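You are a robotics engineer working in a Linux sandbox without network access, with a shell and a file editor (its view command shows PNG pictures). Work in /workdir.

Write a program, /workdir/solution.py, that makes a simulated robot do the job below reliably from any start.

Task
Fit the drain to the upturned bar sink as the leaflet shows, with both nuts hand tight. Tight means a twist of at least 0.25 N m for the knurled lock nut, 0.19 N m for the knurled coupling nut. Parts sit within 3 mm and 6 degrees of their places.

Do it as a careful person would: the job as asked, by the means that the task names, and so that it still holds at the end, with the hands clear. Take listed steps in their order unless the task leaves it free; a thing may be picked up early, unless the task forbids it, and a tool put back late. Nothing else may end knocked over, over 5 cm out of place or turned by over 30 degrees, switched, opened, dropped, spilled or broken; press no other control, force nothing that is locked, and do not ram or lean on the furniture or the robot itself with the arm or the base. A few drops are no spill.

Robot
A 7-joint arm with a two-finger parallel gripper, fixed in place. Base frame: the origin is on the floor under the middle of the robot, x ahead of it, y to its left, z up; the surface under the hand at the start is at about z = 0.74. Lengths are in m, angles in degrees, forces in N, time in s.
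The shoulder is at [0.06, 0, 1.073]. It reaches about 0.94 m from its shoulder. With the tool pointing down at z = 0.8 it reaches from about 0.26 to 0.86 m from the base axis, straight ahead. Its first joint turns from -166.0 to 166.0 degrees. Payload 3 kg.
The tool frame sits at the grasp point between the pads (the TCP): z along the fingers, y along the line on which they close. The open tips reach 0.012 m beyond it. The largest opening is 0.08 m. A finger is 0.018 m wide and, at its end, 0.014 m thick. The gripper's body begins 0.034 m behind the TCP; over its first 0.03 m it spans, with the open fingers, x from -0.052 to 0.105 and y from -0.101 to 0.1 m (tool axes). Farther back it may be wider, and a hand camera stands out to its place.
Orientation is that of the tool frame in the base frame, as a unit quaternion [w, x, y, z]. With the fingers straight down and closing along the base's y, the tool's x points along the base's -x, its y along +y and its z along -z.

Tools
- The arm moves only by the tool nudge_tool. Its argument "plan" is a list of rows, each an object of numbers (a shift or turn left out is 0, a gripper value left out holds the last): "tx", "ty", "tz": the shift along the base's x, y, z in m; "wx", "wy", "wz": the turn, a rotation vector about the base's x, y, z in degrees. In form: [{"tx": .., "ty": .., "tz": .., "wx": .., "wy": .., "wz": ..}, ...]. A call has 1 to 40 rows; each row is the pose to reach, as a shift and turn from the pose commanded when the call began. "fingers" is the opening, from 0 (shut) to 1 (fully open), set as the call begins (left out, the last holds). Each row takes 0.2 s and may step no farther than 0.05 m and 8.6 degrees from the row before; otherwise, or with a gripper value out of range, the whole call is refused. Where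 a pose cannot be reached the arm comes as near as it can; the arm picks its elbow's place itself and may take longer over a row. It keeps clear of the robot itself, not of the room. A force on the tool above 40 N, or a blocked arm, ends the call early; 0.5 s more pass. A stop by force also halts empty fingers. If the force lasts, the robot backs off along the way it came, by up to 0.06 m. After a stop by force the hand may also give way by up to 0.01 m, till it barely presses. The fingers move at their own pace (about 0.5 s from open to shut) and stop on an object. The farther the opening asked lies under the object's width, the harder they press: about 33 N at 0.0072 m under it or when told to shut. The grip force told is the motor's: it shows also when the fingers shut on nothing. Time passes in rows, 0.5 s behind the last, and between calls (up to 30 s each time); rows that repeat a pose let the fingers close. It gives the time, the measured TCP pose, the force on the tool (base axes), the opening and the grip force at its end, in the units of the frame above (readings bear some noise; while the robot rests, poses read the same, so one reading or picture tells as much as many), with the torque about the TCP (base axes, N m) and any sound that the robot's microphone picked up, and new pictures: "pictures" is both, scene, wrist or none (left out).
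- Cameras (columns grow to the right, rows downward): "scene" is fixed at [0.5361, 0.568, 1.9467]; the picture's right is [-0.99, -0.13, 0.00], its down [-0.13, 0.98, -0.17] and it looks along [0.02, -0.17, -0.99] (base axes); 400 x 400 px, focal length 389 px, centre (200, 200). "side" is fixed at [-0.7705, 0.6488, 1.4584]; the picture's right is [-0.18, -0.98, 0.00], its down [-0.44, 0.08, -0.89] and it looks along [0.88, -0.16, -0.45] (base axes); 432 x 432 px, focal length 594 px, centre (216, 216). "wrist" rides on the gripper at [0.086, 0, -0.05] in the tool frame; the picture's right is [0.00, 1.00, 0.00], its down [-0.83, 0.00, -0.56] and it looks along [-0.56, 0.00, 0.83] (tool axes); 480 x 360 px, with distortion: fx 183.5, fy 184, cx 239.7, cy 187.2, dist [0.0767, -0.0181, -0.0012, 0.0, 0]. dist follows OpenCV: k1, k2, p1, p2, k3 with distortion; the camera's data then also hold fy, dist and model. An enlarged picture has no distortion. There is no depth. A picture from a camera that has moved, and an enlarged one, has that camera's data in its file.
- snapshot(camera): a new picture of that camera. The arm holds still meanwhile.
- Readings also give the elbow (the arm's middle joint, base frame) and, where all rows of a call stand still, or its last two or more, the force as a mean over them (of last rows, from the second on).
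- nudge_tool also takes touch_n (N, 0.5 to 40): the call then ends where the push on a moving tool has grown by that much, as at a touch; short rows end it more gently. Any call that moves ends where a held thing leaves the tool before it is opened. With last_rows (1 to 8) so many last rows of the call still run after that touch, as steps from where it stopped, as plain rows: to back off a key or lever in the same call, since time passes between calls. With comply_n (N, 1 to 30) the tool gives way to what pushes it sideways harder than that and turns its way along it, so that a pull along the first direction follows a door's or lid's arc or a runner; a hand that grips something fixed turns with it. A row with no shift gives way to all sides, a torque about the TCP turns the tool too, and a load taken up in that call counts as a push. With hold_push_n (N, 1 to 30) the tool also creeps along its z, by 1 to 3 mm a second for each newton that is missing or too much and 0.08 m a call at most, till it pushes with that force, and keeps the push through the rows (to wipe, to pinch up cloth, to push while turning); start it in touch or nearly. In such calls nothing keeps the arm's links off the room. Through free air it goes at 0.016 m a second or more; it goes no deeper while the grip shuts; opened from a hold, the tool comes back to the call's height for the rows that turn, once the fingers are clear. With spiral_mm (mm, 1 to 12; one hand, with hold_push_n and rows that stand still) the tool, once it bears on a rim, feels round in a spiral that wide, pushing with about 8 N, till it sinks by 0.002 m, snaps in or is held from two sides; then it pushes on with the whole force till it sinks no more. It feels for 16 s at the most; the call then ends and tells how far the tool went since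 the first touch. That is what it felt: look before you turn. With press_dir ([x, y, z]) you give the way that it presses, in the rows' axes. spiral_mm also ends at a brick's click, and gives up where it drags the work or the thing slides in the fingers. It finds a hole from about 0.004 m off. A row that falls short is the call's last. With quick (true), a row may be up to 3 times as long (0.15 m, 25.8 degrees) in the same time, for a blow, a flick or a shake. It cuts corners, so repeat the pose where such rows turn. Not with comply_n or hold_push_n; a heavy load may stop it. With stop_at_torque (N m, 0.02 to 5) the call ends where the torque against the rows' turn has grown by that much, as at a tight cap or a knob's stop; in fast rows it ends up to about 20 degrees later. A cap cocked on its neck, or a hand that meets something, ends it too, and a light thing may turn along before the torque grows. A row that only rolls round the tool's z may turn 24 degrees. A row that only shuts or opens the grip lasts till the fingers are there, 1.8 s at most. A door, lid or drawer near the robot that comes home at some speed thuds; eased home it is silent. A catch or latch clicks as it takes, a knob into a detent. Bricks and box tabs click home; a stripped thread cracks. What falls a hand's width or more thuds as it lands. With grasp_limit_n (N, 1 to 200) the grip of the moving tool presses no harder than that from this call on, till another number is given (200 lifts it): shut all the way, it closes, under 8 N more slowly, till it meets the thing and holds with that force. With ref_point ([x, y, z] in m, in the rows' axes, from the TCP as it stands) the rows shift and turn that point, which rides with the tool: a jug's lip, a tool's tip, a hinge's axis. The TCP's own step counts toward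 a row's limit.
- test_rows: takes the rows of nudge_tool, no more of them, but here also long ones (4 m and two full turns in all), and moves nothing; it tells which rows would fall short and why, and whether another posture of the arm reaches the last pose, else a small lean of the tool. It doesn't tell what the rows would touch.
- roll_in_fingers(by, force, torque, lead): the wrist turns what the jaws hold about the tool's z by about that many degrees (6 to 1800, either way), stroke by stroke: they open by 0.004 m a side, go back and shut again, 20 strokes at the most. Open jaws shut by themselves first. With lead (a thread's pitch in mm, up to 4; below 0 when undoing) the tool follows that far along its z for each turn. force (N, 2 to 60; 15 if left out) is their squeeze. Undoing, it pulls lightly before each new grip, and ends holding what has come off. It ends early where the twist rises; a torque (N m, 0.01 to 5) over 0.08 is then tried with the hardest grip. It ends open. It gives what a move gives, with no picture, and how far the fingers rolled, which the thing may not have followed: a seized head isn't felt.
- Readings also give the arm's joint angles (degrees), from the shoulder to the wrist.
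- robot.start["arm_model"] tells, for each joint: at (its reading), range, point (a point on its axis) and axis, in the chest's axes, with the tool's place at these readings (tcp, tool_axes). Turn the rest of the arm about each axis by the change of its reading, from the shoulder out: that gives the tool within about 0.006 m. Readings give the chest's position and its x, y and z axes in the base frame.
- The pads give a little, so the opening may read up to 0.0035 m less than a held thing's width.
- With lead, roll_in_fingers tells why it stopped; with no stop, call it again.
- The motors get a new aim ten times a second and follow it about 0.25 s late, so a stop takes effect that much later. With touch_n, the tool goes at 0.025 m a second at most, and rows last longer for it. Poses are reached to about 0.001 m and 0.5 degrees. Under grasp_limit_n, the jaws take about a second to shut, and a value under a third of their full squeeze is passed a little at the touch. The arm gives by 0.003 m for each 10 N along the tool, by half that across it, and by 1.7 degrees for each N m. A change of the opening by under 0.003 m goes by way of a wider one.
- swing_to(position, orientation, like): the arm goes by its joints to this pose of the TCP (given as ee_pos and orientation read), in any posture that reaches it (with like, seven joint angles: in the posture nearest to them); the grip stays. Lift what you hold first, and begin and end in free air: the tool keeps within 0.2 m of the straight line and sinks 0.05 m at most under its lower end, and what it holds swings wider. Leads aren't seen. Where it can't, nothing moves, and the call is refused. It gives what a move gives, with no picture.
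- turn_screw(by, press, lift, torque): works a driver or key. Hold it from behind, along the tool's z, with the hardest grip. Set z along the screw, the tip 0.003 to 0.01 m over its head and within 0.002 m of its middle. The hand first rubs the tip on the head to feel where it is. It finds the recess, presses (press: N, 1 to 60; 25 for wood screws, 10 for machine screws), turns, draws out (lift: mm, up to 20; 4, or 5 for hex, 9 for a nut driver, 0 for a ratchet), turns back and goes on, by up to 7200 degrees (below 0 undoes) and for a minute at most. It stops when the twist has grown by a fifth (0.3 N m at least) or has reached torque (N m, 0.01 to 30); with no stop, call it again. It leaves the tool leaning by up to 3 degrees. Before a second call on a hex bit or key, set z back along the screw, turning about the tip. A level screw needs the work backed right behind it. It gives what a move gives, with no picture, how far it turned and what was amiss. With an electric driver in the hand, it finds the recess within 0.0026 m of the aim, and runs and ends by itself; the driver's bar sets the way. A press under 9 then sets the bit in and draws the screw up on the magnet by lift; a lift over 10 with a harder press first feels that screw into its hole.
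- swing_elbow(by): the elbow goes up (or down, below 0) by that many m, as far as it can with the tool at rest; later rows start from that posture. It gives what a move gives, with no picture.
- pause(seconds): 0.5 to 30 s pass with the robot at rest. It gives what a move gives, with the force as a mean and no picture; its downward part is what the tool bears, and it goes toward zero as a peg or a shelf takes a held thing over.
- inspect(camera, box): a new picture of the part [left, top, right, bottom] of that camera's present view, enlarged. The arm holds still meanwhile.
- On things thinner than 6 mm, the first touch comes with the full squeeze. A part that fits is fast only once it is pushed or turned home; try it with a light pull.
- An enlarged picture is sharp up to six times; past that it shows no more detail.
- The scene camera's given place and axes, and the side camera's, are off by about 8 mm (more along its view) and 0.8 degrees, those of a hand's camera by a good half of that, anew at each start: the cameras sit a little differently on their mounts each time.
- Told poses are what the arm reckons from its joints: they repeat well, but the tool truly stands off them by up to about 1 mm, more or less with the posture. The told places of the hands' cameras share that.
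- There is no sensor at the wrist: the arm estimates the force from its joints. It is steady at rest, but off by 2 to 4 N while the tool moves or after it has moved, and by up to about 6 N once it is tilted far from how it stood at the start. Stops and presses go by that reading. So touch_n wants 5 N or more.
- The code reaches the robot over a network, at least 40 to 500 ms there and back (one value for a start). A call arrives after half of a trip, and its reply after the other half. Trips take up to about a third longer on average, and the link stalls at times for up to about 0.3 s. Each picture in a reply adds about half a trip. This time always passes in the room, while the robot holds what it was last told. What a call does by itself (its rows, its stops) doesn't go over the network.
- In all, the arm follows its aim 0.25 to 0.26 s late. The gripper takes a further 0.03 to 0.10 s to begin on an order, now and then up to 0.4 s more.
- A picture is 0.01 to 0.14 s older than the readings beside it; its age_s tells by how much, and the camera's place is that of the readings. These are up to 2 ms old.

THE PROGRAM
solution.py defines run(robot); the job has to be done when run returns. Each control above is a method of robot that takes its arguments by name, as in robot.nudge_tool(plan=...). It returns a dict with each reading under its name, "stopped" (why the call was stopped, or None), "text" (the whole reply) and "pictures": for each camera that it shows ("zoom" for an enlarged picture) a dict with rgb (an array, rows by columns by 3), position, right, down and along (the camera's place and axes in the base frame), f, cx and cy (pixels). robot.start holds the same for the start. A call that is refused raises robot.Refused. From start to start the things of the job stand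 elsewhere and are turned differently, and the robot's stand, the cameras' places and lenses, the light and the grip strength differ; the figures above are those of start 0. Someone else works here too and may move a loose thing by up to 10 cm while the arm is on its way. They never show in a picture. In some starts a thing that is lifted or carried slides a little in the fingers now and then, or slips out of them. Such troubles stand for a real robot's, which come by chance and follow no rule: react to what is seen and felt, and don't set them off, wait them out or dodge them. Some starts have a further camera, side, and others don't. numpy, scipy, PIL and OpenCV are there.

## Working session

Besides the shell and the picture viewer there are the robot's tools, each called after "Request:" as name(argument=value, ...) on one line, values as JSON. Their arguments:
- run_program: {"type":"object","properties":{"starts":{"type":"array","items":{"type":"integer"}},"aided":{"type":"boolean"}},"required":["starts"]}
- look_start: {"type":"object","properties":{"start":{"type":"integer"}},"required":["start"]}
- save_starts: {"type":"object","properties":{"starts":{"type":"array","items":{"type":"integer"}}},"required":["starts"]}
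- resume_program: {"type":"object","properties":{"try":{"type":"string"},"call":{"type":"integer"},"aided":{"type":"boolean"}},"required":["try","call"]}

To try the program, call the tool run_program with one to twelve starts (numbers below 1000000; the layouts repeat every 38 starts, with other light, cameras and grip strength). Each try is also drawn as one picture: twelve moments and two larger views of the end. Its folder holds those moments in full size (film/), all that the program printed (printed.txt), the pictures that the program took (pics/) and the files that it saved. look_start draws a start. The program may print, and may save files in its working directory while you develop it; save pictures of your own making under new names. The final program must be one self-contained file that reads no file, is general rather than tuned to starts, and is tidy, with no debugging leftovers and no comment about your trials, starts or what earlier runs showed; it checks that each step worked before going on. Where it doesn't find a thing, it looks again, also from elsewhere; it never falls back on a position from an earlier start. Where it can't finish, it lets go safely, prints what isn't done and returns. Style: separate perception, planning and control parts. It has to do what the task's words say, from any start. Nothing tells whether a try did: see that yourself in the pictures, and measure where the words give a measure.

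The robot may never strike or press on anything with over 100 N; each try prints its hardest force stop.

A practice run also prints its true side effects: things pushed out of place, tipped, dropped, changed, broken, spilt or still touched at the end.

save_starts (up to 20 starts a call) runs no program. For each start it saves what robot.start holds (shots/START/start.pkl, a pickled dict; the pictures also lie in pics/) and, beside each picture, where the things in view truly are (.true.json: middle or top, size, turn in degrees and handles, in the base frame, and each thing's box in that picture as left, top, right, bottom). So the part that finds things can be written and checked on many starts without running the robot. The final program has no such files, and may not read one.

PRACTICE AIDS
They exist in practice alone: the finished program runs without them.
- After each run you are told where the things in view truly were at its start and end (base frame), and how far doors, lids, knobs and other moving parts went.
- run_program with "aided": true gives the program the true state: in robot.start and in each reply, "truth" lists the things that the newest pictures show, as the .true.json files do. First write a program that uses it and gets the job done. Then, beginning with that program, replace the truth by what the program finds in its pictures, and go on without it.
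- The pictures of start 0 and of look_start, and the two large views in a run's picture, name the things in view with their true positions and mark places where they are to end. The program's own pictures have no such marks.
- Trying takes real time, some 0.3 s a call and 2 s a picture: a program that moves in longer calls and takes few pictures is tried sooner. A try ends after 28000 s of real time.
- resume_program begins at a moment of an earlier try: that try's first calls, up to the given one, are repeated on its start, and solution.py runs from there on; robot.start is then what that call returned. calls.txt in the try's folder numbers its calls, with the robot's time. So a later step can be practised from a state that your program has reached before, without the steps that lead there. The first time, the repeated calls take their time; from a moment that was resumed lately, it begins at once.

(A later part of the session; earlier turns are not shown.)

Request:
run_program(starts=[100,101,102,103,104,105,106,107,108,109,110,111])

```text
start 100: the program ran to its end; ended at 1036 s after 495 calls; force stops 0; side effects: none; picture: runs/051_start100/film.png
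truly, at the start (base frame, m): rubber gasket middle [0.272, 0.583, 0.759], turned -45.0 degrees; fibre friction ring middle [0.209, 0.675, 0.758], turned -45.0 degrees; pressure ring middle [0.438, 0.684, 0.753], turned 161.0 degrees; flanged washer middle [0.549, 0.232, 0.758], turned -168.0 degrees; chrome tailpiece middle [0.777, 0.337, 0.794], turned -97.0 degrees; knurled lock nut middle [0.378, 0.78, 0.755], turned 63.0 degrees; knurled coupling nut middle [0.733, 0.402, 0.757], turned 4.0 degrees
truly, at the end (base frame, m): rubber gasket middle [0.496, 0.456, 0.861], turned -70.0 degrees; fibre friction ring middle [0.497, 0.457, 0.863], turned -66.0 degrees; pressure ring middle [0.497, 0.457, 0.869], turned 141.0 degrees; flanged washer middle [0.497, 0.457, 0.908], turned -162.0 degrees; chrome tailpiece middle [0.497, 0.456, 0.954], turned -76.0 degrees; knurled lock nut middle [0.496, 0.457, 0.88], turned 38.0 degrees; knurled coupling nut middle [0.496, 0.457, 0.907], turned 153.0 degrees; bar sink middle [0.496, 0.457, 0.828], turned -48.0 degrees; drain job board middle [0.491, 0.449, 0.749], turned -45.0 degrees
[117] The rubber gasket is in its place.
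[175] The fibre friction ring is in its place.
[225] The pressure ring is in its place.
[276] The knurled lock nut is in its place.
[499] The knurled lock nut is tight: it took 0.57 N m.
[567] The flanged washer is in its place.
[615] The chrome tailpiece is in its place.
[631] The knurled coupling nut: it is not where it seemed to be.
[700] The knurled coupling nut is in its place.
[1033] The knurled coupling nut is tight: it took 0.56 N m.

start 101: the program ran to its end; ended at 2833 s after 1354 calls; force stops 0; side effects: none; picture: runs/051_start101/film.png
truly, at the start (base frame, m): rubber gasket middle [0.202, 0.583, 0.759], turned -45.0 degrees; fibre friction ring middle [0.138, 0.675, 0.758], turned -45.0 degrees; pressure ring middle [0.319, 0.675, 0.753], turned -25.0 degrees; flanged washer middle [0.657, 0.162, 0.758], turned -118.0 degrees; chrome tailpiece middle [0.571, 0.202, 0.794], turned 174.0 degrees; knurled lock nut middle [0.122, 0.53, 0.755], turned -64.0 degrees; knurled coupling nut middle [0.665, 0.408, 0.757], turned 173.0 degrees; bar sink middle [0.428, 0.456, 0.828], turned -45.0 degrees; drain job board middle [0.421, 0.449, 0.749], turned -45.0 degrees
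truly, at the end (base frame, m): rubber gasket middle [0.428, 0.456, 0.861], turned -67.0 degrees; fibre friction ring middle [0.138, 0.675, 0.758], turned -45.0 degrees; pressure ring middle [0.319, 0.675, 0.753], turned -25.0 degrees; flanged washer middle [0.657, 0.162, 0.758], turned -118.0 degrees; chrome tailpiece middle [0.571, 0.202, 0.794], turned 174.0 degrees; knurled lock nut middle [0.122, 0.53, 0.755], turned -64.0 degrees; knurled coupling nut middle [0.665, 0.408, 0.757], turned 173.0 degrees; bar sink middle [0.428, 0.456, 0.828], turned -45.0 degrees; drain job board middle [0.421, 0.449, 0.749], turned -45.0 degrees
[462] The rubber gasket: it still hangs on the spud.
[630] The rubber gasket: it still hangs on the spud.
[805] The rubber gasket: it still hangs on the spud.
[980] The rubber gasket: it still hangs on the spud.
[1148] The rubber gasket: it still hangs on the spud.
[1313] The rubber gasket: it still hangs on the spud.
[1486] The rubber gasket: it still hangs on the spud.
[1650] The rubber gasket: it still hangs on the spud.
[1815] The rubber gasket: it still hangs on the spud.
[1981] The rubber gasket: it still hangs on the spud.
[2147] The rubber gasket: it still hangs on the spud.
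[2316] The rubber gasket: it still hangs on the spud.
[2488] The rubber gasket: it still hangs on the spud.
[2660] The rubber gasket: it still hangs on the spud.
[2824] The rubber gasket: it still hangs on the spud.
[2828] Stopped: the rubber gasket could not be fitted.
[2828] Not done: fit the rubber gasket, fit the fibre friction ring, fit the pressure ring, fit the knurled lock nut, tighten the knurled lock nut, fit the flanged washer, fit the chrome tailpiece, fit the knurled coupling nut, tighten the knurled coupling nut

start 102: the program ran to its end; ended at 1053 s after 510 calls; force stops 0; side effects: none; picture: runs/051_start102/film.png
truly, at the start (base frame, m): rubber gasket middle [0.166, 0.548, 0.759], turned -45.0 degrees; fibre friction ring middle [0.103, 0.64, 0.758], turned -45.0 degrees; pressure ring middle [0.334, 0.663, 0.753], turned 65.0 degrees; flanged washer middle [0.617, 0.105, 0.758], turned 38.0 degrees; chrome tailpiece middle [0.475, 0.222, 0.794], turned -163.0 degrees; knurled lock nut middle [0.05, 0.549, 0.755], turned 158.0 degrees; knurled coupling nut middle [0.659, 0.165, 0.757], turned 9.0 degrees; bar sink middle [0.392, 0.421, 0.828], turned -45.0 degrees; drain job board middle [0.385, 0.414, 0.749], turned -45.0 degrees
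truly, at the end (base frame, m): rubber gasket middle [0.391, 0.421, 0.861], turned -77.0 degrees; fibre friction ring middle [0.39, 0.422, 0.863], turned -55.0 degrees; pressure ring middle [0.39, 0.422, 0.869], turned 43.0 degrees; flanged washer middle [0.39, 0.422, 0.908], turned 76.0 degrees; chrome tailpiece middle [0.39, 0.421, 0.954], turned -156.0 degrees; knurled lock nut middle [0.39, 0.421, 0.88], turned 98.0 degrees; knurled coupling nut middle [0.39, 0.421, 0.907], turned -177.0 degrees; bar sink middle [0.39, 0.421, 0.828], turned -48.0 degrees; drain job board middle [0.385, 0.414, 0.749], turned -45.0 degrees
[110] The rubber gasket is in its place.
[165] The fibre friction ring is in its place.
[213] The pressure ring is in its place.
[263] The knurled lock nut is in its place.
[486] The knurled lock nut is tight: it took 0.89 N m.
[546] The flanged washer is in its place.
[593] The chrome tailpiece is in its place.
[627] The knurled coupling nut: it slipped out of the fingers.
[729] The knurled coupling nut is in its place.
[1051] The knurled coupling nut is tight: it took 0.75 N m.

start 103: the program ran to its end; ended at 1056 s after 485 calls; force stops 0; side effects: none; picture: runs/051_start103/film.png
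truly, at the start (base frame, m): rubber gasket middle [0.166, 0.548, 0.759], turned -45.0 degrees; fibre friction ring middle [0.103, 0.64, 0.758], turned -45.0 degrees; pressure ring middle [0.25, 0.761, 0.753], turned -35.0 degrees; flanged washer middle [0.578, 0.081, 0.758], turned 6.0 degrees; chrome tailpiece middle [0.43, 0.17, 0.794], turned -78.0 degrees; knurled lock nut middle [0.257, 0.582, 0.755], turned 151.0 degrees; knurled coupling nut middle [0.531, 0.252, 0.757], turned -169.0 degrees; bar sink middle [0.392, 0.421, 0.828], turned -45.0 degrees; drain job board middle [0.385, 0.414, 0.749], turned -45.0 degrees
truly, at the end (base frame, m): rubber gasket middle [0.391, 0.421, 0.861], turned -73.0 degrees; fibre friction ring middle [0.391, 0.421, 0.863], turned -54.0 degrees; pressure ring middle [0.391, 0.421, 0.869], turned -64.0 degrees; flanged washer middle [0.391, 0.421, 0.908], turned 48.0 degrees; chrome tailpiece middle [0.391, 0.421, 0.954], turned -52.0 degrees; knurled lock nut middle [0.39, 0.421, 0.88], turned -146.0 degrees; knurled coupling nut middle [0.39, 0.421, 0.907], turned -11.0 degrees; bar sink middle [0.39, 0.421, 0.828], turned -47.0 degrees; drain job board middle [0.385, 0.414, 0.749], turned -45.0 degrees
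[123] The rubber gasket is in its place.
[185] The fibre friction ring is in its place.
[240] The pressure ring is in its place.
[296] The knurled lock nut is in its place.
[524] The knurled lock nut is tight: it took 0.66 N m.
[594] The flanged washer is in its place.
[646] The chrome tailpiece is in its place.
[706] The knurled coupling nut is in its place.
[1052] The knurled coupling nut is tight: it took 0.51 N m.

start 104: the program ran to its end; ended at 874 s after 489 calls; force stops 0; side effects: none; picture: runs/051_start104/film.png
truly, at the start (base frame, m): rubber gasket middle [0.272, 0.583, 0.759], turned -45.0 degrees; fibre friction ring middle [0.209, 0.675, 0.758], turned -45.0 degrees; pressure ring middle [0.426, 0.675, 0.753], turned -124.0 degrees; flanged washer middle [0.768, 0.359, 0.758], turned 123.0 degrees; chrome tailpiece middle [0.786, 0.252, 0.794], turned 141.0 degrees; knurled lock nut middle [0.197, 0.556, 0.755], turned 128.0 degrees; knurled coupling nut middle [0.571, 0.159, 0.757], turned 51.0 degrees; bar sink middle [0.499, 0.456, 0.828], turned -45.0 degrees; drain job board middle [0.491, 0.449, 0.749], turned -45.0 degrees
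truly, at the end (base frame, m): rubber gasket middle [0.499, 0.457, 0.861], turned -75.0 degrees; fibre friction ring middle [0.498, 0.457, 0.863], turned -65.0 degrees; pressure ring middle [0.498, 0.456, 0.869], turned -143.0 degrees; chrome tailpiece middle [0.498, 0.457, 0.954], turned 169.0 degrees; knurled lock nut middle [0.498, 0.457, 0.88], turned 109.0 degrees; knurled coupling nut middle [0.498, 0.457, 0.907], turned -101.0 degrees; bar sink middle [0.498, 0.457, 0.828], turned -46.0 degrees; drain job board middle [0.491, 0.449, 0.749], turned -45.0 degrees
[94] The rubber gasket is in its place.
[144] The fibre friction ring is in its place.
[184] The pressure ring is in its place.
[229] The knurled lock nut is in its place.
[442] The knurled lock nut is tight: it took 0.80 N m.
[504] The flanged washer is in its place.
[545] The chrome tailpiece is in its place.
[594] The knurled coupling nut is in its place.
[872] The knurled coupling nut is tight: it took 0.90 N m.

start 105: the program ran to its end; ended at 1132 s after 530 calls; force stops 0; side effects: none; picture: runs/051_start105/film.png
truly, at the start (base frame, m): rubber gasket middle [0.237, 0.619, 0.759], turned -45.0 degrees; fibre friction ring middle [0.173, 0.711, 0.758], turned -45.0 degrees; pressure ring middle [0.112, 0.648, 0.753], turned -134.0 degrees; flanged washer middle [0.642, 0.273, 0.758], turned 32.0 degrees; chrome tailpiece middle [0.496, 0.25, 0.794], turned -2.0 degrees; knurled lock nut middle [0.34, 0.82, 0.755], turned 97.0 degrees; knurled coupling nut middle [0.626, 0.181, 0.757], turned 108.0 degrees
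truly, at the end (base frame, m): rubber gasket middle [0.462, 0.491, 0.861], turned -73.0 degrees; fibre friction ring middle [0.464, 0.491, 0.863], turned -64.0 degrees; pressure ring middle [0.462, 0.49, 0.869], turned -174.0 degrees; flanged washer middle [0.463, 0.49, 0.908], turned 56.0 degrees; chrome tailpiece middle [0.463, 0.49, 0.954], turned 25.0 degrees; knurled lock nut middle [0.463, 0.491, 0.88], turned -76.0 degrees; knurled coupling nut middle [0.463, 0.491, 0.907], turned -41.0 degrees; bar sink middle [0.463, 0.491, 0.828], turned -47.0 degrees; drain job board middle [0.456, 0.484, 0.749], turned -45.0 degrees
[133] The rubber gasket is in its place.
[189] The fibre friction ring is in its place.
[243] The pressure ring is in its place.
[300] The knurled lock nut is in its place.
[541] The knurled lock nut is tight: it took 0.68 N m.
[609] The flanged washer is in its place.
[641] The chrome tailpiece: it slipped out of the fingers.
[742] The chrome tailpiece is in its place.
[796] The knurled coupling nut is in its place.
[1128] The knurled coupling nut is tight: it took 0.57 N m.

start 106: the program ran to its end; ended at 1112 s after 585 calls; force stops 0; side effects: none; picture: runs/051_start106/film.png
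truly, at the start (base frame, m): rubber gasket middle [0.131, 0.583, 0.759], turned -45.0 degrees; fibre friction ring middle [0.067, 0.675, 0.758], turned -45.0 degrees; pressure ring middle [0.246, 0.687, 0.753], turned 52.0 degrees; flanged washer middle [0.586, 0.11, 0.758], turned -153.0 degrees; chrome tailpiece middle [0.55, 0.204, 0.794], turned -100.0 degrees; knurled lock nut middle [0.128, 0.757, 0.755], turned 106.0 degrees; knurled coupling nut middle [0.593, 0.39, 0.757], turned -140.0 degrees
truly, at the end (base frame, m): rubber gasket middle [0.355, 0.456, 0.861], turned -64.0 degrees; fibre friction ring middle [0.356, 0.456, 0.863], turned -51.0 degrees; pressure ring middle [0.357, 0.456, 0.869], turned 29.0 degrees; flanged washer middle [0.356, 0.456, 0.908], turned -127.0 degrees; chrome tailpiece middle [0.356, 0.455, 0.954], turned -47.0 degrees; knurled lock nut middle [0.356, 0.456, 0.88], turned 59.0 degrees; knurled coupling nut middle [0.356, 0.456, 0.907], turned 85.0 degrees; bar sink middle [0.356, 0.456, 0.828], turned -46.0 degrees; drain job board middle [0.35, 0.449, 0.749], turned -45.0 degrees
[117] The rubber gasket is in its place.
[167] The fibre friction ring is in its place.
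[213] The pressure ring is in its place.
[242] The knurled lock nut: it slipped out of the fingers.
[298] The knurled lock nut: it is not where it seemed to be.
[370] The knurled lock nut is in its place.
[570] The knurled lock nut is tight: it took 0.75 N m.
[621] The flanged washer is in its place.
[650] The chrome tailpiece: it slipped out of the fingers.
[773] The chrome tailpiece is in its place.
[818] The knurled coupling nut is in its place.
[1110] The knurled coupling nut is tight: it took 0.70 N m.

start 107: the program ran to its end; ended at 989 s after 499 calls; force stops 0; side effects: none; picture: runs/051_start107/film.png
truly, at the start (base frame, m): rubber gasket middle [0.131, 0.583, 0.759], turned -45.0 degrees; fibre friction ring middle [0.067, 0.675, 0.758], turned -45.0 degrees; pressure ring middle [0.105, 0.487, 0.753], turned 48.0 degrees; flanged washer middle [0.652, 0.286, 0.758], turned 57.0 degrees; chrome tailpiece middle [0.404, 0.231, 0.794], turned 134.0 degrees; knurled lock nut middle [0.19, 0.814, 0.755], turned -57.0 degrees; knurled coupling nut middle [0.578, 0.228, 0.757], turned -98.0 degrees; bar sink middle [0.357, 0.456, 0.828], turned -45.0 degrees; drain job board middle [0.35, 0.449, 0.749], turned -45.0 degrees
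truly, at the end (base frame, m): rubber gasket middle [0.357, 0.453, 0.861], turned -69.0 degrees; fibre friction ring middle [0.357, 0.452, 0.863], turned -52.0 degrees; pressure ring middle [0.356, 0.454, 0.869], turned 14.0 degrees; flanged washer middle [0.357, 0.453, 0.908], turned 88.0 degrees; chrome tailpiece middle [0.357, 0.453, 0.954], turned 157.0 degrees; knurled lock nut middle [0.356, 0.453, 0.88], turned -99.0 degrees; knurled coupling nut middle [0.356, 0.453, 0.907], turned 114.0 degrees; bar sink middle [0.356, 0.453, 0.828], turned -46.0 degrees; drain job board middle [0.35, 0.449, 0.749], turned -45.0 degrees
[111] The rubber gasket is in its place.
[166] The fibre friction ring is in its place.
[218] The pressure ring is in its place.
[267] The knurled lock nut is in its place.
[486] The knurled lock nut is tight: it took 0.83 N m.
[546] The flanged washer is in its place.
[592] The chrome tailpiece is in its place.
[646] The knurled coupling nut is in its place.
[986] The knurled coupling nut is tight: it took 0.82 N m.

start 108: the program ran to its end; ended at 955 s after 496 calls; force stops 0; side effects: none; picture: runs/051_start108/film.png
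truly, at the start (base frame, m): rubber gasket middle [0.202, 0.583, 0.759], turned -45.0 degrees; fibre friction ring middle [0.138, 0.675, 0.758], turned -45.0 degrees; pressure ring middle [0.365, 0.748, 0.753], turned 71.0 degrees; flanged washer middle [0.622, 0.13, 0.758], turned 172.0 degrees; chrome tailpiece middle [0.745, 0.194, 0.794], turned -76.0 degrees; knurled lock nut middle [0.057, 0.634, 0.755], turned -159.0 degrees; knurled coupling nut middle [0.494, 0.16, 0.757], turned 2.0 degrees; bar sink middle [0.428, 0.456, 0.828], turned -45.0 degrees
truly, at the end (base frame, m): rubber gasket middle [0.42, 0.456, 0.861], turned -77.0 degrees; fibre friction ring middle [0.42, 0.456, 0.863], turned -69.0 degrees; pressure ring middle [0.421, 0.456, 0.869], turned 60.0 degrees; flanged washer middle [0.42, 0.457, 0.908], turned -155.0 degrees; chrome tailpiece middle [0.421, 0.456, 0.954], turned -45.0 degrees; knurled lock nut middle [0.42, 0.456, 0.88], turned 154.0 degrees; knurled coupling nut middle [0.42, 0.456, 0.907], turned -150.0 degrees; bar sink middle [0.42, 0.456, 0.828], turned -50.0 degrees; drain job board middle [0.42, 0.449, 0.749], turned -45.0 degrees
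[106] The rubber gasket is in its place.
[160] The fibre friction ring is in its place.
[208] The pressure ring is in its place.
[255] The knurled lock nut is in its place.
[466] The knurled lock nut is tight: it took 0.78 N m.
[529] The flanged washer is in its place.
[583] The chrome tailpiece is in its place.
[635] The knurled coupling nut is in its place.
[952] The knurled coupling nut is tight: it took 0.78 N m.

start 109: the program ran to its end; ended at 964 s after 499 calls; force stops 0; side effects: none; picture: runs/051_start109/film.png
truly, at the start (base frame, m): rubber gasket middle [0.272, 0.654, 0.759], turned -45.0 degrees; fibre friction ring middle [0.209, 0.746, 0.758], turned -45.0 degrees; pressure ring middle [0.359, 0.716, 0.753], turned -4.0 degrees; flanged washer middle [0.53, 0.26, 0.758], turned -119.0 degrees; chrome tailpiece middle [0.664, 0.402, 0.794], turned 80.0 degrees; knurled lock nut middle [0.256, 0.827, 0.755], turned -9.0 degrees; knurled coupling nut middle [0.77, 0.248, 0.757], turned -95.0 degrees; bar sink middle [0.499, 0.527, 0.828], turned -45.0 degrees; drain job board middle [0.491, 0.52, 0.749], turned -45.0 degrees
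truly, at the end (base frame, m): rubber gasket middle [0.494, 0.528, 0.861], turned -66.0 degrees; fibre friction ring middle [0.494, 0.527, 0.863], turned -69.0 degrees; pressure ring middle [0.494, 0.527, 0.869], turned -26.0 degrees; flanged washer middle [0.494, 0.527, 0.908], turned -96.0 degrees; chrome tailpiece middle [0.494, 0.527, 0.954], turned 66.0 degrees; knurled lock nut middle [0.495, 0.527, 0.88], turned 157.0 degrees; knurled coupling nut middle [0.495, 0.527, 0.907], turned 115.0 degrees; bar sink middle [0.495, 0.527, 0.828], turned -47.0 degrees; drain job board middle [0.491, 0.52, 0.749], turned -45.0 degrees
[100] The rubber gasket is in its place.
[152] The fibre friction ring is in its place.
[199] The pressure ring is in its place.
[230] The knurled lock nut: it slipped out of the fingers.
[301] The knurled lock nut is in its place.
[508] The knurled lock nut is tight: it took 0.74 N m.
[562] The flanged washer is in its place.
[602] The chrome tailpiece is in its place.
[650] The knurled coupling nut is in its place.
[962] The knurled coupling nut is tight: it took 0.85 N m.

start 110: the program ran to its end; ended at 915 s after 508 calls; force stops 0; side effects: none; picture: runs/051_start110/film.png
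truly, at the start (base frame, m): rubber gasket middle [0.272, 0.583, 0.759], turned -45.0 degrees; fibre friction ring middle [0.209, 0.675, 0.758], turned -45.0 degrees; pressure ring middle [0.325, 0.738, 0.753], turned 112.0 degrees; flanged washer middle [0.581, 0.172, 0.758], turned -101.0 degrees; chrome tailpiece middle [0.649, 0.318, 0.794], turned 55.0 degrees; knurled lock nut middle [0.237, 0.783, 0.755], turned -123.0 degrees; knurled coupling nut middle [0.766, 0.392, 0.757], turned -162.0 degrees
truly, at the end (base frame, m): rubber gasket middle [0.498, 0.453, 0.861], turned -69.0 degrees; fibre friction ring middle [0.498, 0.453, 0.863], turned -64.0 degrees; pressure ring middle [0.499, 0.453, 0.869], turned 87.0 degrees; flanged washer middle [0.499, 0.453, 0.908], turned -73.0 degrees; chrome tailpiece middle [0.499, 0.454, 0.954], turned 27.0 degrees; knurled lock nut middle [0.498, 0.453, 0.88], turned -171.0 degrees; knurled coupling nut middle [0.498, 0.453, 0.907], turned 31.0 degrees; bar sink middle [0.498, 0.453, 0.828], turned -45.0 degrees; drain job board middle [0.491, 0.449, 0.749], turned -45.0 degrees
[102] The rubber gasket is in its place.
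[155] The fibre friction ring is in its place.
[200] The pressure ring is in its place.
[244] The knurled lock nut is in its place.
[443] The knurled lock nut is tight: it took 0.71 N m.
[516] The flanged washer is in its place.
[555] The chrome tailpiece is in its place.
[618] The knurled coupling nut is in its place.
[912] The knurled coupling nut is tight: it took 0.46 N m.

start 111: the program ran to its end; ended at 1105 s after 498 calls; force stops 0; side effects: none; picture: runs/051_start111/film.png
truly, at the start (base frame, m): rubber gasket middle [0.202, 0.583, 0.759], turned -45.0 degrees; fibre friction ring middle [0.138, 0.675, 0.758], turned -45.0 degrees; pressure ring middle [0.083, 0.583, 0.753], turned 139.0 degrees; flanged washer middle [0.602, 0.137, 0.758], turned -40.0 degrees; chrome tailpiece middle [0.625, 0.346, 0.794], turned 84.0 degrees; knurled lock nut middle [0.339, 0.649, 0.755], turned 0.0 degrees; knurled coupling nut middle [0.477, 0.19, 0.757], turned 54.0 degrees
truly, at the end (base frame, m): rubber gasket middle [0.426, 0.456, 0.861], turned -69.0 degrees; fibre friction ring middle [0.426, 0.457, 0.863], turned -76.0 degrees; pressure ring middle [0.426, 0.457, 0.869], turned 97.0 degrees; flanged washer middle [0.426, 0.457, 0.908], turned -3.0 degrees; chrome tailpiece middle [0.426, 0.457, 0.954], turned 89.0 degrees; knurled lock nut middle [0.426, 0.457, 0.88], turned 70.0 degrees; knurled coupling nut middle [0.426, 0.457, 0.907], turned -100.0 degrees; bar sink middle [0.426, 0.457, 0.828], turned -47.0 degrees; drain job board middle [0.421, 0.449, 0.749], turned -45.0 degrees
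[133] The rubber gasket is in its place.
[197] The fibre friction ring is in its place.
[254] The pressure ring is in its place.
[309] The knurled lock nut is in its place.
[547] The knurled lock nut is tight: it took 0.73 N m.
[626] The flanged washer is in its place.
[678] The chrome tailpiece is in its place.
[738] The knurled coupling nut is in its place.
[1101] The knurled coupling nut is tight: it took 0.79 N m.
```

```bash
cd /workdir && ls runs | tail -20 && ls runs/051_start101 | head -50 && wc -l src/*.py
```

```text
050_start78
050_start82
050_start83
050_start84
050_start88
050_start90
050_start91
050_start92
051_start100
051_start101
051_start102
051_start103
051_start104
051_start105
051_start106
051_start107
051_start108
051_start109
051_start110
051_start111
calls.txt
d001_glimpse_sink.jpg
d002_glimpse_sink.jpg
d003_find_sink.jpg
d004_confirm.jpg
d005_confirm.jpg
d006_confirm.jpg
d007_confirm.jpg
d008_confirm.jpg
d009_confirm.jpg
d010_confirm.jpg
d011_confirm.jpg
d012_confirm.jpg
d013_confirm.jpg
d014_confirm.jpg
d015_confirm.jpg
d016_confirm.jpg
d017_confirm.jpg
d018_confirm.jpg
d019_confirm.jpg
d020_confirm.jpg
d021_confirm.jpg
d022_confirm.jpg
d023_check_hold.jpg
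d024_check_sink.jpg
d025_check_sink.jpg
d026_check_hold.jpg
d027_check_sink.jpg
d028_check_sink.jpg
d029_check_sink.jpg
d030_check_sink.jpg
d031_look_at_seat.jpg
d032_look_at_seat.jpg
d033_study.jpg
d034_study.jpg
d035_check_sink.jpg
d036_check_sink.jpg
d037_look_at_seat.jpg
d038_look_at_seat.jpg
d039_study.jpg
d040_study.jpg
d041_check_sink.jpg
d042_check_sink.jpg
d043_look_at_seat.jpg
d044_look_at_seat.jpg
d045_study.jpg
d046_study.jpg
d047_check_sink.jpg
d048_check_sink.jpg
d049_look_at_seat.jpg
  366 src/a_shapes.py
  395 src/b_percept.py
  492 src/c_plan.py
  140 src/d_control.py
  620 src/e_job.py
 2013 total
```

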